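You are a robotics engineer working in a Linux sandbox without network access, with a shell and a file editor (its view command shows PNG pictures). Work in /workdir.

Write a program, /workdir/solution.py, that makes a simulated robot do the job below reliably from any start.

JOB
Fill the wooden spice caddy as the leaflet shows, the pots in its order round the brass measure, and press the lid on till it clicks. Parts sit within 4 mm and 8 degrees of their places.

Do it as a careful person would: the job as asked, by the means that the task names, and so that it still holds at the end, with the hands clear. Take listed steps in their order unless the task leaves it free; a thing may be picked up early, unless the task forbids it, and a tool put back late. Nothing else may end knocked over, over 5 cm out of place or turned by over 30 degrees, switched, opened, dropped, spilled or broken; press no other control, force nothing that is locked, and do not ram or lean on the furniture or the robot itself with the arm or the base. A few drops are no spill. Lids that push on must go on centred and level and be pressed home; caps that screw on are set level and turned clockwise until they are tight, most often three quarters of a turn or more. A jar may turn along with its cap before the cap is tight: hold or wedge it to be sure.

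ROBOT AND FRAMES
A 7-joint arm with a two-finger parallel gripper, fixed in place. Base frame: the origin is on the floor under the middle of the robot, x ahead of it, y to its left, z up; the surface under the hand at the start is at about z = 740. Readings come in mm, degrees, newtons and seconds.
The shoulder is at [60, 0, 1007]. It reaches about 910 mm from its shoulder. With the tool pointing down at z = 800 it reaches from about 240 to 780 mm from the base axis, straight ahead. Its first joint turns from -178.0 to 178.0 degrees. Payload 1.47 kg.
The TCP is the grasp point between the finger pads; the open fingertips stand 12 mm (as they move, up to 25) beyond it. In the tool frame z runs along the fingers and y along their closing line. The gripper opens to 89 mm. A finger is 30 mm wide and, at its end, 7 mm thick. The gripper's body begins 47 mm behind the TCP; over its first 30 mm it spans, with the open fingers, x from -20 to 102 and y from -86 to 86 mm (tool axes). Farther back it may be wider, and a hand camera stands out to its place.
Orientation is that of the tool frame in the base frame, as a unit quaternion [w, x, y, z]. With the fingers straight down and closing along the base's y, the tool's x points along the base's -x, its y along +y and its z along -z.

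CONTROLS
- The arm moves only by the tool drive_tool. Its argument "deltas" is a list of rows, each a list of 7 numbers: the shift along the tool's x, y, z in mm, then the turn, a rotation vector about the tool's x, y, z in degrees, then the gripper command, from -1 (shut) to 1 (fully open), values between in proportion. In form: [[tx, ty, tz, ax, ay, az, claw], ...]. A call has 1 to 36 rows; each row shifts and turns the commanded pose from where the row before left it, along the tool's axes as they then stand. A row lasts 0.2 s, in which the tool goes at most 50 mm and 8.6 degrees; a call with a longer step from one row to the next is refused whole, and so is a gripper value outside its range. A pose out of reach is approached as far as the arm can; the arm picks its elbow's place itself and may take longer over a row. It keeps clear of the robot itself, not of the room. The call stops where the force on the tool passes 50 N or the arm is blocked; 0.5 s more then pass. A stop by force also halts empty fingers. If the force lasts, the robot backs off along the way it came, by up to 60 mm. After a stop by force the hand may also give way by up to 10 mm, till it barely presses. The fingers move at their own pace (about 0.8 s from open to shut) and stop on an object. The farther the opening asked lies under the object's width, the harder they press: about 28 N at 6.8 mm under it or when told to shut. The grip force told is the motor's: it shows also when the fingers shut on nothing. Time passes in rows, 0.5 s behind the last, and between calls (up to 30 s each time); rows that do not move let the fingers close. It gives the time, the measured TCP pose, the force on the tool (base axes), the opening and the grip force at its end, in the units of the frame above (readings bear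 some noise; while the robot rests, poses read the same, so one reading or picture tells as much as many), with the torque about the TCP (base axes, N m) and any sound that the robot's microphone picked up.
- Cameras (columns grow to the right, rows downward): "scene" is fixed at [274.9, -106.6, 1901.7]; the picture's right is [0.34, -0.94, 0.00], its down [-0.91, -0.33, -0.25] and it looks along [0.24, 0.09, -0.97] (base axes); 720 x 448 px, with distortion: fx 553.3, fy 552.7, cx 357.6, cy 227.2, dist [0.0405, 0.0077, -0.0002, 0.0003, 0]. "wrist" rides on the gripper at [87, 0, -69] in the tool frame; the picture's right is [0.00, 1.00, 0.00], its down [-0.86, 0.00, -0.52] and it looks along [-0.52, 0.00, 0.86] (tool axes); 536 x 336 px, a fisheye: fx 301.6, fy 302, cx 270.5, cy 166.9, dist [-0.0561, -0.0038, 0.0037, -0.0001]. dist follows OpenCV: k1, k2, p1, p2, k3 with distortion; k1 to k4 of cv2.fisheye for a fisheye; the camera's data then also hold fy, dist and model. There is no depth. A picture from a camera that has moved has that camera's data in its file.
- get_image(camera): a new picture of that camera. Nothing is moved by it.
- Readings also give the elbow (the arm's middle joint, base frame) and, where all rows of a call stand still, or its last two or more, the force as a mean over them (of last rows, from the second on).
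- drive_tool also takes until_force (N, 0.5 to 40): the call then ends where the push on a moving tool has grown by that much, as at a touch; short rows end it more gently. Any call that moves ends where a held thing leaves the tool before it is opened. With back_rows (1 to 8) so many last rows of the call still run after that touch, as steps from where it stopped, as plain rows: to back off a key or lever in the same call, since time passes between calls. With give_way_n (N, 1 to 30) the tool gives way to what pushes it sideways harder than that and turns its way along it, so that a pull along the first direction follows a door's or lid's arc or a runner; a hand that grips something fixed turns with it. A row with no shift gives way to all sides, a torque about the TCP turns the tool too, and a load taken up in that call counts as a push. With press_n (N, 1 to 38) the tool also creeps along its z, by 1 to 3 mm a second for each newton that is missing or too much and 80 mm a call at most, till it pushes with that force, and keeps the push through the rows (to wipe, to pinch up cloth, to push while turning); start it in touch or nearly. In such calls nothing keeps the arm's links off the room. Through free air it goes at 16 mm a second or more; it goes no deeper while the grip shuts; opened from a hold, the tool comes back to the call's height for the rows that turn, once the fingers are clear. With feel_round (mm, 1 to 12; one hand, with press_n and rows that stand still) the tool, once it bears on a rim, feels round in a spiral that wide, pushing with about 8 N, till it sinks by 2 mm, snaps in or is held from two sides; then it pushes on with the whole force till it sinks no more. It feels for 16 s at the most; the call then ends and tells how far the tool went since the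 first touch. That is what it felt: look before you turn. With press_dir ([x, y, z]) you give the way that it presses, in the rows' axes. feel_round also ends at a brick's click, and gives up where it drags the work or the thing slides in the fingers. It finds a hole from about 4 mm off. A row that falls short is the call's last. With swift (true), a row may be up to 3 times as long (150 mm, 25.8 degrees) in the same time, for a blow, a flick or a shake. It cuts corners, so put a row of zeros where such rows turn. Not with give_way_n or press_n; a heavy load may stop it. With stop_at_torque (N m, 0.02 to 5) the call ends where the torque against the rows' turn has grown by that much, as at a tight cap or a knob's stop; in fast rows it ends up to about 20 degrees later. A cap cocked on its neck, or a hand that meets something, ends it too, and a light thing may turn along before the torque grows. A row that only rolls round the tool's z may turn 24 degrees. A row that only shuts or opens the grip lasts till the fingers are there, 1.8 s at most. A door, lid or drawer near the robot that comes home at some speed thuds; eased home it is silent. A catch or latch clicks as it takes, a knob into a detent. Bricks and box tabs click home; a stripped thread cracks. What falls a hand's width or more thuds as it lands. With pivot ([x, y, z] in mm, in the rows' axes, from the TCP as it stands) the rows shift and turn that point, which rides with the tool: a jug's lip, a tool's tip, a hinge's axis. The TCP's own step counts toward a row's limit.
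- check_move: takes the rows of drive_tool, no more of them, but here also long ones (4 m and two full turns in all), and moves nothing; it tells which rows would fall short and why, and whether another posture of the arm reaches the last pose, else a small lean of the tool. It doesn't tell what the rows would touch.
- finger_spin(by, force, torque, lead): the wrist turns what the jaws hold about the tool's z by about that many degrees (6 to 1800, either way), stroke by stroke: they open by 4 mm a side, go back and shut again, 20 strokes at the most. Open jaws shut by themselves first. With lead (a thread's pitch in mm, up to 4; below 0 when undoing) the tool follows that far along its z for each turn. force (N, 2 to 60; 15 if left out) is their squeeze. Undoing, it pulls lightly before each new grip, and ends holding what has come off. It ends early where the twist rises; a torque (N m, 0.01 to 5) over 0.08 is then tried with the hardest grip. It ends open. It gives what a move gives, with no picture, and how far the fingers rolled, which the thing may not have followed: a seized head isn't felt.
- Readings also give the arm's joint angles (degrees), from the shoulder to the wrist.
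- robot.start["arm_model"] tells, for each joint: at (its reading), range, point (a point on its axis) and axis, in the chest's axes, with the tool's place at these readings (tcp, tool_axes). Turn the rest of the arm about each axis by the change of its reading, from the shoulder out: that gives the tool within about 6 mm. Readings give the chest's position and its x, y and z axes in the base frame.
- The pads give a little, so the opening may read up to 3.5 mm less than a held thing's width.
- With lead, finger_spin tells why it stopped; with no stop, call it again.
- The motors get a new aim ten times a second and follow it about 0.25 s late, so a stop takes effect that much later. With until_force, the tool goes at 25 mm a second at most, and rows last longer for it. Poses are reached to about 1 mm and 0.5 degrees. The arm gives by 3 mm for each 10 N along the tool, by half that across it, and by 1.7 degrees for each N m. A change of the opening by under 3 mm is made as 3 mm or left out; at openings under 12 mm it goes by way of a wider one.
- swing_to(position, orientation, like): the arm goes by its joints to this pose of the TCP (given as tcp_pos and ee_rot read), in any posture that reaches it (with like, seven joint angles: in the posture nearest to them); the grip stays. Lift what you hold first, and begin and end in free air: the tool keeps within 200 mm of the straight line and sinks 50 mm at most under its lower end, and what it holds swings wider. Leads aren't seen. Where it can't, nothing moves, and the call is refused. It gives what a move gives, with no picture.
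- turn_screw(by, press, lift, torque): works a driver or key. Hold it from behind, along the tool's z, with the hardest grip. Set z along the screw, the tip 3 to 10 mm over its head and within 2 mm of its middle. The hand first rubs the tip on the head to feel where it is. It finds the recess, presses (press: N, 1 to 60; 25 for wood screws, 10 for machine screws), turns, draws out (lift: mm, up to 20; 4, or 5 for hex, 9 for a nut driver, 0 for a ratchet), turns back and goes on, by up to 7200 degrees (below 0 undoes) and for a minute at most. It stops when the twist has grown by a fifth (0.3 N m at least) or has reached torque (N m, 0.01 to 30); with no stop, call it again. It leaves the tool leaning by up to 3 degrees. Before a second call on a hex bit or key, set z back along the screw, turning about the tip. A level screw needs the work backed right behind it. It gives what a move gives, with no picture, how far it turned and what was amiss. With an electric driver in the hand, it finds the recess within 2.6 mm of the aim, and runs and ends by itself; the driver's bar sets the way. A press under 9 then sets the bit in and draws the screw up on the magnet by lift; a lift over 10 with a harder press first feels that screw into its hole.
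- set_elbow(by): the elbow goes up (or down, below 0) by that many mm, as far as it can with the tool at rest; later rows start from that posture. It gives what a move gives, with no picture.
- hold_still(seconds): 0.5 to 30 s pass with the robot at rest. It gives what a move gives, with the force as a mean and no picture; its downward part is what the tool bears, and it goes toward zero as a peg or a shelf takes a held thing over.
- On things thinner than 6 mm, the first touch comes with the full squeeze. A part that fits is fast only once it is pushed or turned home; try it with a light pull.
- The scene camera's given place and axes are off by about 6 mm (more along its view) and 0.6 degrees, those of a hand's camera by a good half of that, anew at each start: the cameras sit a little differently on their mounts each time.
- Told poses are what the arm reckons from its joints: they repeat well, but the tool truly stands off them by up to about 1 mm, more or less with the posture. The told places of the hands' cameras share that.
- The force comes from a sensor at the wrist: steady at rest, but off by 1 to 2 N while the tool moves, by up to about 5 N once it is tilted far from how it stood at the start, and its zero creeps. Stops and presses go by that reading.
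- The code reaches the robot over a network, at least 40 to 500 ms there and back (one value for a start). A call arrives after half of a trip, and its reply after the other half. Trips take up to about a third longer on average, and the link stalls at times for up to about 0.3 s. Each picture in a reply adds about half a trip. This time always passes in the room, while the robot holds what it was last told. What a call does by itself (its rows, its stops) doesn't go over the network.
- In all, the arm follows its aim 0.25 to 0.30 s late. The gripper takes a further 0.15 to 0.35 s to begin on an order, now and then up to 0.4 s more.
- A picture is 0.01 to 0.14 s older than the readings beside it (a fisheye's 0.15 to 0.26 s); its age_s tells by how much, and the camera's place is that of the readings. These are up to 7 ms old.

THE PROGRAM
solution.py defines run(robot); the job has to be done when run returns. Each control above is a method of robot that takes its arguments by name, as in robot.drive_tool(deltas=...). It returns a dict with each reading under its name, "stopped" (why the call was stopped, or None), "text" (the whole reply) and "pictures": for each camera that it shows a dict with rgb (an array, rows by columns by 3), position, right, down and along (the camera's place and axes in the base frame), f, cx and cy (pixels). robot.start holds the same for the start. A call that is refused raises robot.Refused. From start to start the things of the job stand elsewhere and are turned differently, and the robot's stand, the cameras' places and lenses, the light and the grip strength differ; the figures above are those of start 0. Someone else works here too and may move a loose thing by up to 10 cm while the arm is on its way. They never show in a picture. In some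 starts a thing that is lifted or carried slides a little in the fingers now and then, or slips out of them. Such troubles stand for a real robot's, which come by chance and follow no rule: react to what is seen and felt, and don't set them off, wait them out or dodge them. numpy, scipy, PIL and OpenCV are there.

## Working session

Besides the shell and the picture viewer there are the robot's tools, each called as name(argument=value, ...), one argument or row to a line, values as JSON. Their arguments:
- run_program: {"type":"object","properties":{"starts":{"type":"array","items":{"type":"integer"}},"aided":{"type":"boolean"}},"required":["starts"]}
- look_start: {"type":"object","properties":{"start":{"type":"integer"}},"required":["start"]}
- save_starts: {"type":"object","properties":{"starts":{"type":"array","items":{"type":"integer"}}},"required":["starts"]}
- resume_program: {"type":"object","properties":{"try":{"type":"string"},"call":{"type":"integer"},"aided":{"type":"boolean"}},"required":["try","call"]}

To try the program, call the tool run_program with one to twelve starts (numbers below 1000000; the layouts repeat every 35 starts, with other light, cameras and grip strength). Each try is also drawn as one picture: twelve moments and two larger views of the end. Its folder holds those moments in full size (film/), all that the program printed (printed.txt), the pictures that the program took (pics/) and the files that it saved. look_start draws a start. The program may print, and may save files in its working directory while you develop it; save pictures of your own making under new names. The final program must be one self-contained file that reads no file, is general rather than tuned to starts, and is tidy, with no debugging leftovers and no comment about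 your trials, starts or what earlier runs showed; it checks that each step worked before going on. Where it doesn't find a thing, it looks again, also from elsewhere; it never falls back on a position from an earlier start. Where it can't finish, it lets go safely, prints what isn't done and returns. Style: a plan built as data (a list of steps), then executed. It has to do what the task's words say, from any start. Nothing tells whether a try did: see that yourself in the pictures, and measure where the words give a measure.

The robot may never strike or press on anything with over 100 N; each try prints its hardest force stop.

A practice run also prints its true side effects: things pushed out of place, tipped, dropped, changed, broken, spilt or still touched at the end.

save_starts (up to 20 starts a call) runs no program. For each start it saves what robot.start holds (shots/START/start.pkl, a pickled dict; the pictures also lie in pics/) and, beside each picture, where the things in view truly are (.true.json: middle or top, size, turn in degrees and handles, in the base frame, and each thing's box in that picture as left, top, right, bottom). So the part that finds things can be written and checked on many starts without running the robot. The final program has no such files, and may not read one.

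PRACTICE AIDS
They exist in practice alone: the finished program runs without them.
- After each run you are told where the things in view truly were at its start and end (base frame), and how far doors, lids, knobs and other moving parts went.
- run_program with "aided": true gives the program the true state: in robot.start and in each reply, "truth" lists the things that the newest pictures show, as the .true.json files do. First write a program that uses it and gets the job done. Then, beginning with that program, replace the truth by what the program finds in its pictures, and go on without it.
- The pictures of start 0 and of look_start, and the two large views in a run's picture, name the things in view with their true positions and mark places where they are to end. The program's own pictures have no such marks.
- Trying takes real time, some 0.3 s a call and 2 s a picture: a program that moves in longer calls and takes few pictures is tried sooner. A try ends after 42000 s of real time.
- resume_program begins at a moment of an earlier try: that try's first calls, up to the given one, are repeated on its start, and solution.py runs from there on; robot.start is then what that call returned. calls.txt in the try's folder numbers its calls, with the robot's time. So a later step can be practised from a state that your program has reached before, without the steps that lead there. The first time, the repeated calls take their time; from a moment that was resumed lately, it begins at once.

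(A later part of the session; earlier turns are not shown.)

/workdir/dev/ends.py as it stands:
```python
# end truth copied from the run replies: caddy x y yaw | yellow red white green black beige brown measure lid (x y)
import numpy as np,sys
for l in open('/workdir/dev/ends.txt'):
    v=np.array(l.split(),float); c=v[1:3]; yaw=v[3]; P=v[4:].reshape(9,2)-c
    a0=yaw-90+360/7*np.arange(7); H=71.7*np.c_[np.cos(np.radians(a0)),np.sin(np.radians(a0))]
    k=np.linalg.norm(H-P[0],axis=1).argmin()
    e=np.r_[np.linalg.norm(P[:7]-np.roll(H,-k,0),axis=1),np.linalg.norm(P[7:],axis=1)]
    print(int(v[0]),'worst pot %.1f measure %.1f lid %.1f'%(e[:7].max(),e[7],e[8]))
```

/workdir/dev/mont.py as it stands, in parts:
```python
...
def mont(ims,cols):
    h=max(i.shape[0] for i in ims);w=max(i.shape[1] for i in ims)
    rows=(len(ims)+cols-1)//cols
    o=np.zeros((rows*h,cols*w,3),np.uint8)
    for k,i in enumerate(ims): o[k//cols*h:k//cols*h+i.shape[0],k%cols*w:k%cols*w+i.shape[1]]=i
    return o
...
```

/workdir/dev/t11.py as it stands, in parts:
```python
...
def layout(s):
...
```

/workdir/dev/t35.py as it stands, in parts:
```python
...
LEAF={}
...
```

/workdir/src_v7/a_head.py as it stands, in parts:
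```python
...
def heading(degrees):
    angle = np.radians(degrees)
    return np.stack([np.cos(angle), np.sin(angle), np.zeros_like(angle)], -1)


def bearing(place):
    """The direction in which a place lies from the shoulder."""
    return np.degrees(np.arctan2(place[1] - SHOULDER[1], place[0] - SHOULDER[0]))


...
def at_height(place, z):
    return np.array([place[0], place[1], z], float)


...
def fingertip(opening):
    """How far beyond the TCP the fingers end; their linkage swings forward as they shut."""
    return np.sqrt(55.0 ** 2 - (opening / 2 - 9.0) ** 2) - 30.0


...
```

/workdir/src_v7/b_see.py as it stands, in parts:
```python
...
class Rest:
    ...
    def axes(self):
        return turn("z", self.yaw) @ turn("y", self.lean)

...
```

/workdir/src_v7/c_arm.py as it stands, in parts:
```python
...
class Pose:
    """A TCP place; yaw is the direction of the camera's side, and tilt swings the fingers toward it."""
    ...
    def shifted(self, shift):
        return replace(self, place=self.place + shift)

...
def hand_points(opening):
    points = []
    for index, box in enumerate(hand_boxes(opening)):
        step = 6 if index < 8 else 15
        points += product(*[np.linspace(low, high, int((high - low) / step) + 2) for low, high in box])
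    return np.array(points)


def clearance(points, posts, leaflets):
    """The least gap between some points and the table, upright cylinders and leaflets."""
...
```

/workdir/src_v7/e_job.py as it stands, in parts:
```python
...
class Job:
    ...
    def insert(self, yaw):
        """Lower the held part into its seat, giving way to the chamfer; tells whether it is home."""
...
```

View /workdir/runs/031_start2105/film.png

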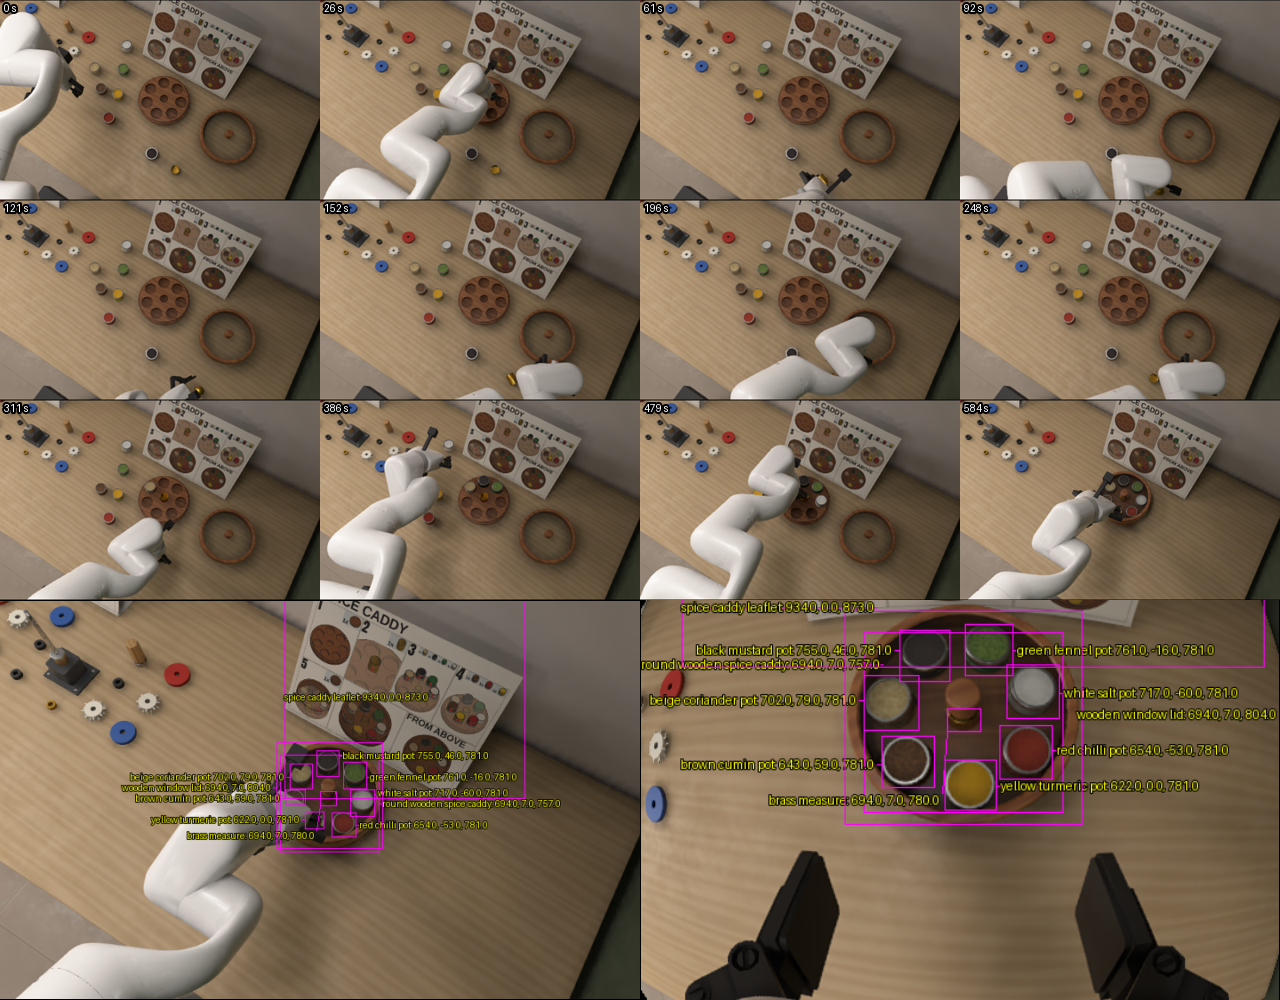

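```bash
cd /workdir; python3 - <<'E'
import glob,re,collections
C=collections.defaultdict(lambda:[0,0])
for f in sorted(glob.glob('runs/0*_start*/log.txt')):
    r=int(f.split('/')[1][:3])
    if r<16: continue
    L=open(f).read().splitlines(); cur=None; slips=sum('STOP' in l and 'held thing left' in l for l in L); seen=0
    for l in L:
        w=l.split()
        if len(w)<3: continue
        if w[1] in('right','gripped'):
            kind='measure' if w[2]=='measure' else 'lid' if w[2]=='lid' else 'pot'
            cur=(w[1],kind,'after a slip' if seen else 'before any'); C[cur][0]+=1
        if w[1]=='STOP' and 'held thing left' in l and cur:
            C[cur][1]+=1; seen+=1
            if cur[0]=='right': print(f,l[:40],[x for x in L if ' right ' in x and int(x.split()[0][1:])<int(w[0][1:])][-1][-150:])
            cur=None
for k in sorted(C): print(k,C[k])
E
for d in runs/02[345]_* runs/031_*; do grep -c "left the tool" $d/printed.txt; done | sort | uniq -c; cat runs/02[345]_*/printed.txt runs/031_*/printed.txt | grep "left the tool" | cut -d: -f1 | sort | uniq -c
```

```text
runs/029_start16/log.txt #63 STOP stopped in row 7: the held thin #57 right measure (([535.77 -97.65 772.97] 48.00 -30.00) ([ 517.85 -107.84  772.92] 17.52 55.00) 32.00 8.00 [ 530.   -104.    780.11])
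('gripped', 'lid', 'after a slip') [24, 3]
('gripped', 'lid', 'before any') [43, 2]
('gripped', 'measure', 'after a slip') [5, 1]
('gripped', 'measure', 'before any') [66, 3]
('gripped', 'pot', 'after a slip') [80, 4]
('gripped', 'pot', 'before any') [366, 10]
('right', 'lid', 'after a slip') [2, 0]
('right', 'lid', 'before any') [9, 0]
('right', 'measure', 'after a slip') [4, 0]
('right', 'measure', 'before any') [17, 1]
('right', 'pot', 'after a slip') [15, 0]
('right', 'pot', 'before any') [40, 0]
     30 0
      9 1
      6 2
      1 3
      1 5
      3 check the filling and set the lid on
      5 seat the beige pot
      5 seat the brown pot
      2 seat the green pot
      7 seat the measure
      1 seat the red pot
      4 seat the white pot
      2 seat the yellow pot
```

```bash
cd /workdir; ls runs/031_start2105/pics | grep png | head -50 | tr '\n' ' '; cat runs/031_start2105/printed.txt; cat dev/mont.py; sed -n 20,30p runs/031_start2105/calls.txt
```

```text
000_scene.png 000_wrist.png 002_wrist.png 005_wrist.png 007_wrist.png 010_wrist.png 012_wrist.png 015_wrist.png 017_wrist.png 020_wrist.png 022_wrist.png 025_wrist.png 031_wrist.png 037_wrist.png 040_wrist.png 042_wrist.png 045_wrist.png 063_wrist.png 066_wrist.png 068_wrist.png 071_wrist.png 088_wrist.png 090_wrist.png 093_wrist.png 095_wrist.png 109_wrist.png 111_wrist.png 113_wrist.png 116_wrist.png 136_wrist.png 138_wrist.png 141_wrist.png 143_wrist.png 145_wrist.png 151_wrist.png 154_wrist.png 161_wrist.png 163_wrist.png 169_wrist.png 172_wrist.png 178_wrist.png 181_wrist.png 186_wrist.png 189_wrist.png 196_wrist.png 198_wrist.png 204_wrist.png 207_wrist.png 213_wrist.png 216_wrist.png seat the measure: a move was stopped in row 6: the held thing left the tool
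seat the measure: a move was stopped in row 9: the held thing left the tool
seat the measure: a move was stopped in row 7: the held thing left the tool
seat the measure: a move was stopped in row 5: the held thing left the tool
seat the white pot: a move was stopped in row 7: the held thing left the tool
The caddy is filled and its lid has clicked home.
import sys,pickle,cv2,numpy as np
def mont(ims,cols):
    h=max(i.shape[0] for i in ims);w=max(i.shape[1] for i in ims)
    rows=(len(ims)+cols-1)//cols
    o=np.zeros((rows*h,cols*w,3),np.uint8)
    for k,i in enumerate(ims): o[k//cols*h:k//cols*h+i.shape[0],k%cols*w:k%cols*w+i.shape[1]]=i
    return o
if __name__=='__main__':
    cam=sys.argv[1];out=sys.argv[2];cols=int(sys.argv[3]);ims=[]
    for s in sys.argv[4:]:
        d=pickle.load(open(f'shots/{s}/start.pkl','rb'))
        i=d['pictures'][cam]['rgb'][:,:,::-1].copy()
        cv2.putText(i,s,(5,25),0,0.9,(0,255,255),2);ims.append(i)
    cv2.imwrite(out,mont(ims,cols))
20 42.5 s get_image
21 44.5 s drive_tool
22 45.5 s drive_tool
23 49.5 s drive_tool
24 51.0 s drive_tool
25 51.1 s get_image
26 52.9 s drive_tool
27 55.5 s hold_still
28 57.4 s drive_tool
29 59.0 s drive_tool
30 59.1 s get_image
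```

```bash
cd /workdir; python3 - <<'E'
import sys; sys.path.insert(0,'dev')
from mont import mont
import cv2
ims=[]
for n in ('025','031','042','045','068','071','093','095','113','116','141','143'):
    i=cv2.imread(f'runs/031_start2105/pics/{n}_wrist.png'); i=cv2.resize(i,None,fx=.75,fy=.75); cv2.putText(i,n,(5,20),0,0.7,(0,255,255),2); ims.append(i)
cv2.imwrite('viz/a.png',mont(ims,4))
E
```

```text
(no output)
```

View /workdir/viz/a.png

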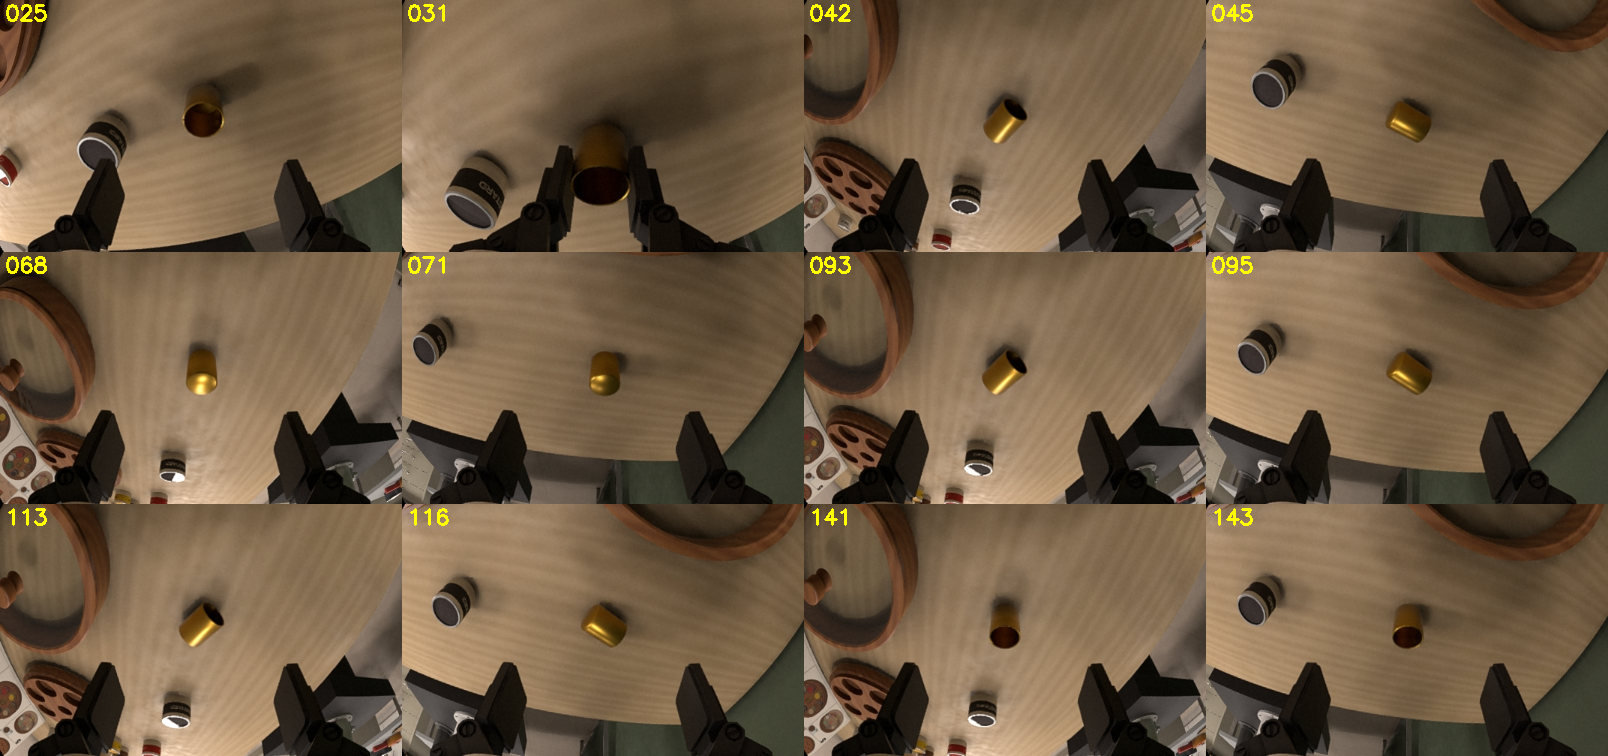

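```bash
cd /workdir; mv dev/ends.txt dev/ends_v5.txt; cat > dev/ends.txt <<'E'
2100 646 -7 -86 574 -12 604 -66 666 -75 712 -32 708 30 655 64 596 47 646 -8 646 -7
2101 597 110 -90 524 110 551 54 612 40 661 78 661 140 613 180 552 166 596 109 597 110
2102 652 -1 -93 580 3 604 -54 663 -71 714 -34 717 28 670 69 609 58 651 -1 651 -1
2103 700 -51 -97 628 -44 648 -102 707 -123 760 -90 768 -28 724 16 662 9 701 -53 700 -52
2104 675 20 -90 604 20 631 -36 692 -49 741 -11 740 52 691 91 631 77 676 21 675 20
2105 694 7 -84 622 0 654 -53 717 -60 761 -16 755 46 702 79 643 59 694 7 694 7
2106 675 70 -90 604 71 631 15 691 1 740 40 740 103 692 141 631 127 676 70 675 70
2107 615 -382 -91 544 -382 570 -438 630 -453 679 -414 681 -352 633 -312 572 -326 616 -383 615 -382
2108 639 8 -100 568 21 584 -39 641 -64 697 -34 708 28 666 75 604 72 638 9 639 8
2109 636 -326 -82 563 -335 599 -387 660 -393 703 -347 695 -286 642 -254 584 -275 635 -326 636 -326
2110 709 -34 -90 635 -33 663 -89 723 -103 773 -65 772 -3 724 36 663 23 708 -34 708 -34
2111 699 -236 -90 625 -236 652 -292 714 -306 763 -267 762 -205 715 -166 655 -180 698 -236 699 -236
E
python3 dev/ends.py; md5sum solution.py
```

```text
2100 worst pot 2.0 measure 1.0 lid 0.0
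2101 worst pot 1.3 measure 1.4 lid 0.0
2102 worst pot 1.9 measure 1.0 lid 1.0
2103 worst pot 1.9 measure 2.2 lid 1.0
2104 worst pot 1.4 measure 1.4 lid 0.0
2105 worst pot 1.5 measure 0.0 lid 0.0
2106 worst pot 1.9 measure 1.0 lid 0.0
2107 worst pot 1.4 measure 1.4 lid 0.0
2108 worst pot 1.6 measure 1.4 lid 0.0
2109 worst pot 2.2 measure 1.0 lid 0.0
2110 worst pot 2.5 measure 1.0 lid 1.0
2111 worst pot 2.3 measure 1.0 lid 0.0
c031c9cff418452b44971cc4499bfaa4  solution.py
```

run_program(
  starts=[2112,2113,2114,2115,2116,2117,2118,2119,2120,2121,2122,2123],
)

```text
start 2112: the program ran to its end; ended at 410 s after 228 calls; force stops 0; side effects: none; picture: runs/032_start2112/film.png
truly, at the start (base frame, mm): round wooden spice caddy middle [609.0, -13.0, 757.0], turned -89.0 degrees; yellow turmeric pot middle [642.0, 316.0, 761.0], turned 47.0 degrees; red chilli pot middle [528.0, 179.0, 761.0], turned 12.0 degrees; white salt pot middle [515.0, 309.0, 761.0], turned -93.0 degrees; green fennel pot middle [829.0, 281.0, 761.0], turned -163.0 degrees; black mustard pot middle [397.0, 87.0, 761.0], turned -136.0 degrees; beige coriander pot middle [599.0, 152.0, 761.0], turned 96.0 degrees; brown cumin pot middle [665.0, 233.0, 761.0], turned 152.0 degrees; brass measure middle [440.0, -150.0, 760.0], turned 50.0 degrees; wooden window lid middle [653.0, -315.0, 777.0], turned 85.0 degrees; blue guide ring middle [545.0, 430.0, 745.0], turned -134.0 degrees; white studded wheel middle [635.0, 430.0, 747.0], turned 141.0 degrees
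truly, at the end (base frame, mm): round wooden spice caddy middle [609.0, -13.0, 757.0], turned -89.0 degrees; yellow turmeric pot middle [537.0, -14.0, 781.0], turned -65.0 degrees; red chilli pot middle [566.0, -69.0, 781.0], turned -17.0 degrees; white salt pot middle [627.0, -82.0, 781.0], turned -125.0 degrees; green fennel pot middle [674.0, -42.0, 781.0], turned 128.0 degrees; black mustard pot middle [672.0, 20.0, 781.0], turned -149.0 degrees; beige coriander pot middle [622.0, 58.0, 781.0], turned 86.0 degrees; brown cumin pot middle [562.0, 43.0, 781.0], turned 157.0 degrees; brass measure middle [609.0, -13.0, 780.0], turned 70.0 degrees; wooden window lid middle [609.0, -13.0, 803.0], turned 111.0 degrees; spice caddy leaflet middle [884.0, -50.0, 873.0], turned -90.0 degrees
seat the brown pot: a move was stopped in row 8: the held thing left the tool
seat the yellow pot: a move was stopped in row 10: the held thing left the tool
The caddy is filled and its lid has clicked home.

start 2113: the program ran to its end; ended at 425 s after 206 calls; force stops 0; side effects: none; picture: runs/032_start2113/film.png
truly, at the start (base frame, mm): round wooden spice caddy middle [643.0, -15.0, 757.0], turned -87.0 degrees; yellow turmeric pot middle [549.0, 244.0, 761.0], turned 26.0 degrees; red chilli pot middle [443.0, 264.0, 761.0], turned 88.0 degrees; white salt pot middle [868.0, 309.0, 761.0], turned -54.0 degrees; green fennel pot middle [376.0, 340.0, 761.0], turned -78.0 degrees; black mustard pot middle [426.0, 102.0, 761.0], turned -60.0 degrees; beige coriander pot middle [639.0, 196.0, 761.0], turned 106.0 degrees; brown cumin pot middle [647.0, 326.0, 761.0], turned 42.0 degrees; brass measure middle [417.0, -40.0, 760.0], turned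 -6.0 degrees; wooden window lid middle [505.0, -332.0, 777.0], turned -46.0 degrees; blue guide ring middle [545.0, 480.0, 745.0], turned -134.0 degrees; white studded wheel middle [555.0, 570.0, 747.0], turned 107.0 degrees
truly, at the end (base frame, mm): round wooden spice caddy middle [643.0, -15.0, 757.0], turned -87.0 degrees; yellow turmeric pot middle [571.0, -19.0, 781.0], turned -73.0 degrees; red chilli pot middle [602.0, -75.0, 781.0], turned 45.0 degrees; white salt pot middle [663.0, -85.0, 781.0], turned -78.0 degrees; green fennel pot middle [709.0, -42.0, 781.0], turned -169.0 degrees; black mustard pot middle [707.0, 19.0, 781.0], turned -73.0 degrees; beige coriander pot middle [656.0, 55.0, 781.0], turned 93.0 degrees; brown cumin pot middle [596.0, 38.0, 781.0], turned 17.0 degrees; brass measure middle [644.0, -16.0, 780.0], turned -2.0 degrees; wooden window lid middle [643.0, -15.0, 804.0], turned -11.0 degrees; spice caddy leaflet middle [877.0, -33.0, 873.0], turned -91.0 degrees
seat the white pot: a move was stopped in row 7: the held thing left the tool
The caddy is filled and its lid has clicked home.

start 2114: the program ran to its end; ended at 346 s after 188 calls; force stops 0; side effects: none; picture: runs/032_start2114/film.png
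truly, at the start (base frame, mm): round wooden spice caddy middle [625.0, -306.0, 757.0], turned 90.0 degrees; yellow turmeric pot middle [648.0, -115.0, 761.0], turned 49.0 degrees; red chilli pot middle [564.0, -95.0, 761.0], turned -111.0 degrees; white salt pot middle [456.0, 8.0, 761.0], turned -137.0 degrees; green fennel pot middle [754.0, 16.0, 761.0], turned -67.0 degrees; black mustard pot middle [455.0, -150.0, 761.0], turned -17.0 degrees; beige coriander pot middle [659.0, 16.0, 761.0], turned -141.0 degrees; brown cumin pot middle [427.0, -249.0, 761.0], turned 25.0 degrees; brass measure middle [368.0, -336.0, 760.0], turned 85.0 degrees; wooden window lid middle [660.0, -583.0, 777.0], turned 89.0 degrees; blue guide ring middle [545.0, 180.0, 745.0], turned -134.0 degrees; white studded wheel middle [635.0, 180.0, 747.0], turned 141.0 degrees
truly, at the end (base frame, mm): round wooden spice caddy middle [625.0, -306.0, 757.0], turned 90.0 degrees; yellow turmeric pot middle [561.0, -336.0, 781.0], turned 11.0 degrees; red chilli pot middle [609.0, -376.0, 781.0], turned -129.0 degrees; white salt pot middle [671.0, -361.0, 781.0], turned 147.0 degrees; green fennel pot middle [697.0, -305.0, 781.0], turned -94.0 degrees; black mustard pot middle [670.0, -249.0, 781.0], turned -18.0 degrees; beige coriander pot middle [609.0, -236.0, 781.0], turned -166.0 degrees; brown cumin pot middle [560.0, -275.0, 781.0], turned 60.0 degrees; brass measure middle [626.0, -306.0, 780.0], turned 105.0 degrees; wooden window lid middle [626.0, -306.0, 804.0], turned 105.0 degrees; spice caddy leaflet middle [884.0, -300.0, 873.0], turned -90.0 degrees
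The caddy is filled and its lid has clicked home.

start 2115: the program ran to its end; ended at 363 s after 192 calls; force stops 0; side effects: none; picture: runs/032_start2115/film.png
truly, at the start (base frame, mm): round wooden spice caddy middle [637.0, -376.0, 757.0], turned -8.0 degrees; yellow turmeric pot middle [433.0, -150.0, 761.0], turned 35.0 degrees; red chilli pot middle [589.0, -47.0, 761.0], turned -80.0 degrees; white salt pot middle [727.0, -149.0, 761.0], turned -81.0 degrees; green fennel pot middle [819.0, -118.0, 761.0], turned 98.0 degrees; black mustard pot middle [410.0, -365.0, 761.0], turned 179.0 degrees; beige coriander pot middle [713.0, -50.0, 761.0], turned 29.0 degrees; brown cumin pot middle [439.0, -260.0, 761.0], turned -113.0 degrees; brass measure middle [329.0, -461.0, 760.0], turned -151.0 degrees; wooden window lid middle [611.0, -690.0, 777.0], turned 14.0 degrees
truly, at the end (base frame, mm): round wooden spice caddy middle [637.0, -376.0, 757.0], turned -8.0 degrees; yellow turmeric pot middle [569.0, -350.0, 781.0], turned -38.0 degrees; red chilli pot middle [574.0, -412.0, 781.0], turned -114.0 degrees; white salt pot middle [626.0, -447.0, 781.0], turned -91.0 degrees; green fennel pot middle [686.0, -428.0, 781.0], turned 32.0 degrees; black mustard pot middle [708.0, -371.0, 781.0], turned -165.0 degrees; beige coriander pot middle [676.0, -316.0, 781.0], turned 6.0 degrees; brown cumin pot middle [614.0, -308.0, 781.0], turned -108.0 degrees; brass measure middle [636.0, -376.0, 780.0], turned -125.0 degrees; wooden window lid middle [637.0, -376.0, 804.0], turned 33.0 degrees; spice caddy leaflet middle [873.0, -415.0, 873.0], turned -90.0 degrees
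The caddy is filled and its lid has clicked home.

start 2116: the program ran to its end; ended at 410 s after 190 calls; force stops 0; side effects: none; picture: runs/032_start2116/film.png
truly, at the start (base frame, mm): round wooden spice caddy middle [374.0, -2.0, 757.0], turned 93.0 degrees; yellow turmeric pot middle [866.0, 183.0, 761.0], turned 60.0 degrees; red chilli pot middle [704.0, 35.0, 761.0], turned -92.0 degrees; white salt pot middle [772.0, 225.0, 761.0], turned -91.0 degrees; green fennel pot middle [588.0, 233.0, 761.0], turned -170.0 degrees; black mustard pot middle [502.0, 183.0, 761.0], turned -108.0 degrees; beige coriander pot middle [630.0, 41.0, 761.0], turned 42.0 degrees; brown cumin pot middle [645.0, -77.0, 761.0], turned -62.0 degrees; brass measure middle [529.0, -51.0, 760.0], turned 177.0 degrees; wooden window lid middle [527.0, -311.0, 777.0], turned -54.0 degrees; spice caddy leaflet middle [851.0, -80.0, 873.0], turned -89.0 degrees
truly, at the end (base frame, mm): round wooden spice caddy middle [374.0, -2.0, 757.0], turned 93.0 degrees; yellow turmeric pot middle [307.0, 26.0, 781.0], turned 144.0 degrees; red chilli pot middle [309.0, -37.0, 781.0], turned -149.0 degrees; white salt pot middle [361.0, -73.0, 781.0], turned -130.0 degrees; green fennel pot middle [422.0, -56.0, 781.0], turned -167.0 degrees; black mustard pot middle [445.0, 1.0, 781.0], turned -151.0 degrees; beige coriander pot middle [415.0, 56.0, 781.0], turned 47.0 degrees; brown cumin pot middle [353.0, 67.0, 781.0], turned -42.0 degrees; brass measure middle [373.0, -2.0, 780.0], turned -178.0 degrees; wooden window lid middle [374.0, -2.0, 804.0], turned -21.0 degrees
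The caddy is filled and its lid has clicked home.

start 2117: the program ran to its end; ended at 443 s after 256 calls; force stops 0; side effects: none; picture: runs/032_start2117/film.png
truly, at the start (base frame, mm): round wooden spice caddy middle [620.0, 57.0, 757.0], turned -89.0 degrees; yellow turmeric pot middle [386.0, 40.0, 761.0], turned 159.0 degrees; red chilli pot middle [479.0, 298.0, 761.0], turned 88.0 degrees; white salt pot middle [833.0, 316.0, 761.0], turned -50.0 degrees; green fennel pot middle [701.0, 245.0, 761.0], turned -60.0 degrees; black mustard pot middle [600.0, 231.0, 761.0], turned -100.0 degrees; beige coriander pot middle [399.0, 199.0, 761.0], turned -138.0 degrees; brown cumin pot middle [642.0, 318.0, 761.0], turned -94.0 degrees; brass measure middle [505.0, -124.0, 760.0], turned 108.0 degrees; wooden window lid middle [659.0, -230.0, 777.0], turned 91.0 degrees
truly, at the end (base frame, mm): round wooden spice caddy middle [620.0, 57.0, 757.0], turned -89.0 degrees; yellow turmeric pot middle [548.0, 55.0, 781.0], turned -131.0 degrees; red chilli pot middle [577.0, 1.0, 781.0], turned 53.0 degrees; white salt pot middle [636.0, -13.0, 781.0], turned -73.0 degrees; green fennel pot middle [685.0, 27.0, 781.0], turned -128.0 degrees; black mustard pot middle [685.0, 89.0, 781.0], turned -125.0 degrees; beige coriander pot middle [634.0, 127.0, 781.0], turned 165.0 degrees; brown cumin pot middle [575.0, 112.0, 781.0], turned -110.0 degrees; brass measure middle [619.0, 56.0, 780.0], turned 125.0 degrees; wooden window lid middle [620.0, 57.0, 804.0], turned 118.0 degrees; spice caddy leaflet middle [884.0, 0.0, 873.0], turned -90.0 degrees
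seat the beige pot: a move was stopped in row 6: the held thing left the tool
seat the beige pot: a move was stopped in row 7: the held thing left the tool
seat the black pot: the fingers met something on the way to the black pot
seat the black pot: the black pot stands differently than planned for
The caddy is filled and its lid has clicked home.

start 2118: the program ran to its end; ended at 509 s after 240 calls; force stops 0; side effects: none; picture: runs/032_start2118/film.png
truly, at the start (base frame, mm): round wooden spice caddy middle [625.0, 20.0, 757.0], turned -90.0 degrees; yellow turmeric pot middle [478.0, 354.0, 761.0], turned 87.0 degrees; red chilli pot middle [455.0, 101.0, 761.0], turned 86.0 degrees; white salt pot middle [636.0, 224.0, 761.0], turned 56.0 degrees; green fennel pot middle [741.0, 228.0, 761.0], turned -104.0 degrees; black mustard pot middle [436.0, 284.0, 761.0], turned -6.0 degrees; beige coriander pot middle [519.0, 252.0, 761.0], turned 40.0 degrees; brown cumin pot middle [848.0, 273.0, 761.0], turned 48.0 degrees; brass measure middle [438.0, -92.0, 760.0], turned 61.0 degrees; wooden window lid middle [659.0, -227.0, 777.0], turned 90.0 degrees
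truly, at the end (base frame, mm): round wooden spice caddy middle [625.0, 20.0, 757.0], turned -90.0 degrees; yellow turmeric pot middle [553.0, 21.0, 781.0], turned 121.0 degrees; red chilli pot middle [581.0, -35.0, 781.0], turned 68.0 degrees; white salt pot middle [641.0, -50.0, 781.0], turned 35.0 degrees; green fennel pot middle [690.0, -10.0, 781.0], turned -169.0 degrees; black mustard pot middle [690.0, 53.0, 781.0], turned -42.0 degrees; beige coriander pot middle [641.0, 91.0, 781.0], turned 20.0 degrees; brown cumin pot middle [580.0, 77.0, 781.0], turned 72.0 degrees; brass measure middle [625.0, 20.0, 780.0], turned 40.0 degrees; wooden window lid middle [625.0, 20.0, 803.0], turned 113.0 degrees; spice caddy leaflet middle [884.0, 0.0, 873.0], turned -90.0 degrees
seat the measure: a move was stopped in row 11: the held thing left the tool
seat the yellow pot: the yellow pot stands differently than planned for
The caddy is filled and its lid has clicked home.

start 2119: the program ran to its end; ended at 169 s after 80 calls; force stops 0; side effects: none; picture: runs/032_start2119/film.png
truly, at the start (base frame, mm): round wooden spice caddy middle [682.0, -222.0, 757.0], turned -175.0 degrees; yellow turmeric pot middle [430.0, 30.0, 761.0], turned 0.0 degrees; red chilli pot middle [506.0, -184.0, 761.0], turned -108.0 degrees; white salt pot middle [740.0, 143.0, 761.0], turned 52.0 degrees; green fennel pot middle [888.0, 52.0, 761.0], turned 53.0 degrees; black mustard pot middle [553.0, 0.0, 761.0], turned 95.0 degrees; beige coriander pot middle [675.0, -53.0, 761.0], turned -4.0 degrees; brown cumin pot middle [510.0, 78.0, 761.0], turned -63.0 degrees; brass measure middle [475.0, -439.0, 760.0], turned -132.0 degrees; wooden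 window lid middle [694.0, -562.0, 777.0], turned 8.0 degrees
truly, at the end (base frame, mm): round wooden spice caddy middle [682.0, -222.0, 757.0], turned -175.0 degrees; red chilli pot middle [506.0, -184.0, 761.0], turned -108.0 degrees; white salt pot middle [740.0, 143.0, 761.0], turned 52.0 degrees; green fennel pot middle [969.0, 14.0, 761.0], turned 54.0 degrees; black mustard pot middle [732.0, -173.0, 781.0], turned 81.0 degrees; beige coriander pot middle [674.0, -151.0, 781.0], turned -14.0 degrees; brown cumin pot middle [510.0, 78.0, 761.0], turned -63.0 degrees; brass measure middle [681.0, -223.0, 780.0], turned -105.0 degrees; wooden window lid middle [694.0, -562.0, 777.0], turned 8.0 degrees; red guide ring middle [780.0, 220.0, 745.0], turned 90.0 degrees; white studded wheel middle [685.0, 230.0, 747.0], turned 141.0 degrees; beech handle middle [765.0, 315.0, 776.0], turned 90.0 degrees; spice caddy leaflet middle [934.0, -250.0, 873.0], turned -90.0 degrees; black spacer middle [690.0, 320.0, 745.0], turned 158.0 degrees; blue guide ring middle [595.0, 230.0, 745.0], turned -134.0 degrees; white studded wheel middle [605.0, 320.0, 747.0], turned 107.0 degrees
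seat the green pot: the fingers missed the green pot
seat the green pot: the green pot stands differently than planned for
seat the green pot: the green pot can't be reached
seat the green pot: the green pot can't be reached
seat the green pot: the green pot can't be reached
seat the green pot: the green pot can't be reached
seat the green pot: the green pot can't be reached
seat the green pot: the green pot can't be reached
Not done: seat the green pot; seat the white pot; seat the brown pot; seat the red pot; seat the yellow pot; check the filling and set the lid on; press the lid till it clicks; take the hand away

start 2120: the program ran to its end; ended at 427 s after 204 calls; force stops 0; side effects: none; picture: runs/032_start2120/film.png
truly, at the start (base frame, mm): round wooden spice caddy middle [687.0, -45.0, 757.0], turned -95.0 degrees; yellow turmeric pot middle [656.0, 149.0, 761.0], turned -69.0 degrees; red chilli pot middle [488.0, 53.0, 761.0], turned -144.0 degrees; white salt pot middle [713.0, 317.0, 761.0], turned -31.0 degrees; green fennel pot middle [743.0, 165.0, 761.0], turned -90.0 degrees; black mustard pot middle [470.0, 259.0, 761.0], turned 103.0 degrees; beige coriander pot middle [559.0, 208.0, 761.0], turned 109.0 degrees; brown cumin pot middle [900.0, 217.0, 761.0], turned 88.0 degrees; brass measure middle [480.0, -181.0, 760.0], turned 151.0 degrees; wooden window lid middle [667.0, -356.0, 777.0], turned -66.0 degrees; blue guide ring middle [595.0, 430.0, 745.0], turned -134.0 degrees
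truly, at the end (base frame, mm): round wooden spice caddy middle [687.0, -45.0, 757.0], turned -95.0 degrees; yellow turmeric pot middle [616.0, -39.0, 781.0], turned -162.0 degrees; red chilli pot middle [638.0, -97.0, 781.0], turned -161.0 degrees; white salt pot middle [696.0, -116.0, 781.0], turned -62.0 degrees; green fennel pot middle [749.0, -83.0, 781.0], turned -160.0 degrees; black mustard pot middle [755.0, -20.0, 781.0], turned 64.0 degrees; beige coriander pot middle [709.0, 23.0, 781.0], turned 98.0 degrees; brown cumin pot middle [647.0, 15.0, 781.0], turned 97.0 degrees; brass measure middle [688.0, -46.0, 780.0], turned 171.0 degrees; wooden window lid middle [687.0, -45.0, 804.0], turned -39.0 degrees; spice caddy leaflet middle [934.0, -50.0, 873.0], turned -90.0 degrees
seat the beige pot: the fingers missed the beige pot
seat the beige pot: the beige pot stands differently than planned for
The caddy is filled and its lid has clicked home.

start 2121: the program ran to its end; ended at 398 s after 192 calls; force stops 0; side effects: none; picture: runs/032_start2121/film.png
truly, at the start (base frame, mm): round wooden spice caddy middle [611.0, -405.0, 757.0], turned -88.0 degrees; yellow turmeric pot middle [513.0, -174.0, 761.0], turned 5.0 degrees; red chilli pot middle [416.0, -225.0, 761.0], turned -132.0 degrees; white salt pot middle [674.0, -214.0, 761.0], turned 59.0 degrees; green fennel pot middle [692.0, -9.0, 761.0], turned -162.0 degrees; black mustard pot middle [568.0, -33.0, 761.0], turned 2.0 degrees; beige coriander pot middle [823.0, -49.0, 761.0], turned -58.0 degrees; brown cumin pot middle [656.0, -123.0, 761.0], turned -13.0 degrees; brass measure middle [364.0, -507.0, 760.0], turned -106.0 degrees; wooden window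 lid middle [654.0, -654.0, 777.0], turned 91.0 degrees; blue guide ring middle [545.0, 80.0, 745.0], turned -134.0 degrees; white studded wheel middle [635.0, 80.0, 747.0], turned 141.0 degrees; white studded wheel middle [555.0, 170.0, 747.0], turned 107.0 degrees
truly, at the end (base frame, mm): round wooden spice caddy middle [611.0, -405.0, 757.0], turned -88.0 degrees; yellow turmeric pot middle [540.0, -408.0, 781.0], turned -50.0 degrees; red chilli pot middle [569.0, -463.0, 781.0], turned -142.0 degrees; white salt pot middle [630.0, -474.0, 781.0], turned 79.0 degrees; green fennel pot middle [678.0, -434.0, 781.0], turned 149.0 degrees; black mustard pot middle [675.0, -371.0, 781.0], turned -14.0 degrees; beige coriander pot middle [625.0, -333.0, 781.0], turned -85.0 degrees; brown cumin pot middle [565.0, -350.0, 781.0], turned -26.0 degrees; brass measure middle [611.0, -405.0, 780.0], turned -83.0 degrees; wooden window lid middle [611.0, -405.0, 804.0], turned 102.0 degrees; spice caddy leaflet middle [884.0, -400.0, 873.0], turned -90.0 degrees
seat the black pot: the black pot stands differently than planned for
The caddy is filled and its lid has clicked home.

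start 2122: the program ran to its end; ended at 425 s after 244 calls; force stops 0; side effects: none; picture: runs/032_start2122/film.png
truly, at the start (base frame, mm): round wooden spice caddy middle [693.0, -97.0, 757.0], turned -90.0 degrees; yellow turmeric pot middle [780.0, 180.0, 761.0], turned 24.0 degrees; red chilli pot middle [544.0, 88.0, 761.0], turned 79.0 degrees; white salt pot middle [589.0, 194.0, 761.0], turned -75.0 degrees; green fennel pot middle [908.0, 132.0, 761.0], turned 180.0 degrees; black mustard pot middle [678.0, 111.0, 761.0], turned 36.0 degrees; beige coriander pot middle [394.0, -9.0, 761.0], turned -62.0 degrees; brown cumin pot middle [683.0, 259.0, 761.0], turned 150.0 degrees; brass measure middle [515.0, 10.0, 760.0], turned 3.0 degrees; wooden window lid middle [624.0, -422.0, 777.0], turned -147.0 degrees; blue guide ring middle [595.0, 380.0, 745.0], turned -134.0 degrees; white studded wheel middle [685.0, 380.0, 747.0], turned 141.0 degrees; white studded wheel middle [605.0, 470.0, 747.0], turned 107.0 degrees
truly, at the end (base frame, mm): round wooden spice caddy middle [693.0, -97.0, 757.0], turned -90.0 degrees; yellow turmeric pot middle [621.0, -96.0, 781.0], turned -70.0 degrees; red chilli pot middle [649.0, -152.0, 781.0], turned 53.0 degrees; white salt pot middle [710.0, -166.0, 781.0], turned -62.0 degrees; green fennel pot middle [758.0, -127.0, 781.0], turned 139.0 degrees; black mustard pot middle [758.0, -64.0, 781.0], turned 21.0 degrees; beige coriander pot middle [708.0, -26.0, 781.0], turned -65.0 degrees; brown cumin pot middle [648.0, -40.0, 781.0], turned 123.0 degrees; brass measure middle [693.0, -96.0, 780.0], turned 7.0 degrees; wooden window lid middle [693.0, -97.0, 804.0], turned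 -119.0 degrees; spice caddy leaflet middle [930.0, -146.0, 873.0], turned -90.0 degrees
seat the measure: the fingers missed the measure
seat the measure: the measure is not where it was seen
seat the beige pot: a move was stopped in row 7: the held thing left the tool
seat the white pot: a move was stopped in row 10: the held thing left the tool
The caddy is filled and its lid has clicked home.

start 2123: the program ran to its end; ended at 329 s after 184 calls; force stops 0; side effects: none; picture: runs/032_start2123/film.png
truly, at the start (base frame, mm): round wooden spice caddy middle [582.0, 9.0, 757.0], turned -88.0 degrees; yellow turmeric pot middle [649.0, 330.0, 761.0], turned -64.0 degrees; red chilli pot middle [415.0, 322.0, 761.0], turned 78.0 degrees; white salt pot middle [732.0, 376.0, 761.0], turned 45.0 degrees; green fennel pot middle [365.0, 96.0, 761.0], turned 95.0 degrees; black mustard pot middle [567.0, 387.0, 761.0], turned -131.0 degrees; beige coriander pot middle [655.0, 207.0, 761.0], turned -116.0 degrees; brown cumin pot middle [755.0, 294.0, 761.0], turned 11.0 degrees; brass measure middle [466.0, -169.0, 760.0], turned 142.0 degrees; wooden window lid middle [665.0, -245.0, 777.0], turned 90.0 degrees; blue guide ring middle [545.0, 480.0, 745.0], turned -134.0 degrees; white studded wheel middle [635.0, 480.0, 747.0], turned 141.0 degrees; white studded wheel middle [555.0, 570.0, 747.0], turned 107.0 degrees; black spacer middle [640.0, 570.0, 745.0], turned 158.0 degrees; red guide ring middle [730.0, 470.0, 745.0], turned 90.0 degrees
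truly, at the end (base frame, mm): round wooden spice caddy middle [582.0, 9.0, 757.0], turned -88.0 degrees; yellow turmeric pot middle [510.0, 7.0, 781.0], turned -168.0 degrees; red chilli pot middle [539.0, -48.0, 781.0], turned 30.0 degrees; white salt pot middle [601.0, -60.0, 781.0], turned 15.0 degrees; green fennel pot middle [647.0, -19.0, 781.0], turned 31.0 degrees; black mustard pot middle [646.0, 44.0, 781.0], turned -164.0 degrees; beige coriander pot middle [594.0, 80.0, 781.0], turned -132.0 degrees; brown cumin pot middle [534.0, 64.0, 781.0], turned -4.0 degrees; brass measure middle [581.0, 10.0, 780.0], turned 166.0 degrees; wooden window lid middle [582.0, 9.0, 804.0], turned 113.0 degrees; spice caddy leaflet middle [884.0, 0.0, 873.0], turned -90.0 degrees
seat the beige pot: the fingers missed the beige pot
seat the beige pot: the beige pot stands differently than planned for
The caddy is filled and its lid has clicked home.
```

```bash
cd /workdir; cat >> dev/ends.txt <<'E'
2112 609 -13 -89 537 -14 566 -69 627 -82 674 -42 672 20 622 58 562 43 609 -13 609 -13
2113 643 -15 -87 571 -19 602 -75 663 -85 709 -42 707 19 656 55 596 38 644 -16 643 -15
2114 625 -306 90 561 -336 609 -376 671 -361 697 -305 670 -249 609 -236 560 -275 626 -306 626 -306
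2115 637 -376 -8 569 -350 574 -412 626 -447 686 -428 708 -371 676 -316 614 -308 636 -376 637 -376
2116 374 -2 93 307 26 309 -37 361 -73 422 -56 445 1 415 56 353 67 373 -2 374 -2
2117 620 57 -89 548 55 577 1 636 -13 685 27 685 89 634 127 575 112 619 56 620 57
2118 625 20 -90 553 21 581 -35 641 -50 690 -10 690 53 641 91 580 77 625 20 625 20
2120 687 -45 -95 616 -39 638 -97 696 -116 749 -83 755 -20 709 23 647 15 688 -46 687 -45
2121 611 -405 -88 540 -408 569 -463 630 -474 678 -434 675 -371 625 -333 565 -350 611 -405 611 -405
2122 693 -97 -90 621 -96 649 -152 710 -166 758 -127 758 -64 708 -26 648 -40 693 -96 693 -97
2123 582 9 -88 510 7 539 -48 601 -60 647 -19 646 44 594 80 534 64 581 10 582 9
E
python3 dev/ends.py | tail -11
cd dev; cat > t39.py <<'E'
from t35 import *
t=layout(19); t.leaflets=LEAF[19]; print(t.leaflets)
p=np.array([969,14,782.]); side=bearing(p)
for off in (6,-6,-12,-16):
  for tilt in (50,55,60,65):
    row=[]
    for o in (-30,-15,0,15):
        pose=Pose(at_height(p,785)+off*heading(side),side+o,tilt); pose=pose.shifted(pose.axes@[15.,0,-fingertip(0.)])
        row.append('%5.1f/%4.1f'%(pose.slack,min(clearance(pose.place+hand_points(0.)@pose.axes.T,[],t.leaflets),99)))
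    print(off,tilt,*row)
E
python3 t39.py; tail -22 ../runs/032_start2119/calls.txt | tr '\n' ';'
```

```text
2112 worst pot 1.9 measure 0.0 lid 0.0
2113 worst pot 1.8 measure 1.4 lid 0.0
2114 worst pot 1.7 measure 1.0 lid 1.0
2115 worst pot 1.4 measure 1.0 lid 0.0
2116 worst pot 2.2 measure 1.0 lid 0.0
2117 worst pot 1.2 measure 1.4 lid 0.0
2118 worst pot 1.9 measure 0.0 lid 0.0
2120 worst pot 1.4 measure 1.4 lid 0.0
2121 worst pot 1.7 measure 0.0 lid 0.0
2122 worst pot 1.9 measure 1.0 lid 0.0
2123 worst pot 1.7 measure 1.4 lid 0.0
[(array([ 840., -250.,  740.]), 0.0)]
6 50 -45.5/20.7 -30.5/ 8.2 -26.2/-2.1 -30.5/-19.4
6 55 -37.8/23.7 -23.1/ 9.7 -19.6/-2.2 -23.1/-20.1
6 60 -31.7/26.7 -18.0/11.2 -15.9/-2.3 -18.0/-20.6
6 65 -27.2/29.5 -14.8/12.6 -15.2/-2.3 -14.8/-21.8
-6 50 -33.6/20.5 -18.6/ 8.0 -14.3/-2.2 -18.6/-18.3
-6 55 -25.9/23.6 -11.3/ 9.5  -7.8/-2.2 -11.3/-19.4
-6 60 -19.9/26.5  -6.2/11.0  -4.2/-2.3  -6.2/-20.4
-6 65 -15.4/29.3  -3.1/12.4  -3.6/-2.3  -3.1/-21.1
-12 50 -27.7/20.4 -12.7/ 7.9  -8.4/-2.3 -12.7/-16.9
-12 55 -20.0/23.5  -5.4/ 9.4  -1.9/-2.2  -5.4/-17.2
-12 60 -14.0/26.4  -0.3/10.9   1.7/-2.3  -0.3/-18.1
-12 65  -9.5/29.2   2.8/12.3   2.2/-2.3   2.8/-17.9
-16 50 -23.7/20.3  -8.7/ 7.8  -4.4/-2.2  -8.7/-15.9
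-16 55 -16.1/23.4  -1.4/ 9.4   2.0/-2.2  -1.4/-16.3
-16 60 -10.1/26.4   3.6/10.9   5.6/-2.2   3.6/-17.1
-16 65  -5.6/29.1   6.7/12.3   6.1/-2.3   6.7/-17.8
59 106.3 s drive_tool;60 106.3 s get_image;61 108.5 s drive_tool;62 111.2 s drive_tool;63 112.4 s drive_tool;64 114.4 s drive_tool;65 116.0 s drive_tool;66 116.1 s get_image;67 118.4 s drive_tool;68 121.0 s drive_tool;69 122.8 s drive_tool;70 122.9 s get_image;71 124.4 s drive_tool;72 125.6 s drive_tool;73 129.5 s drive_tool;74 131.1 s drive_tool;75 132.7 s drive_tool;76 135.3 s drive_tool;77 136.7 s drive_tool;78 137.7 s drive_tool;79 137.8 s get_image;80 169.1 s drive_tool;
```

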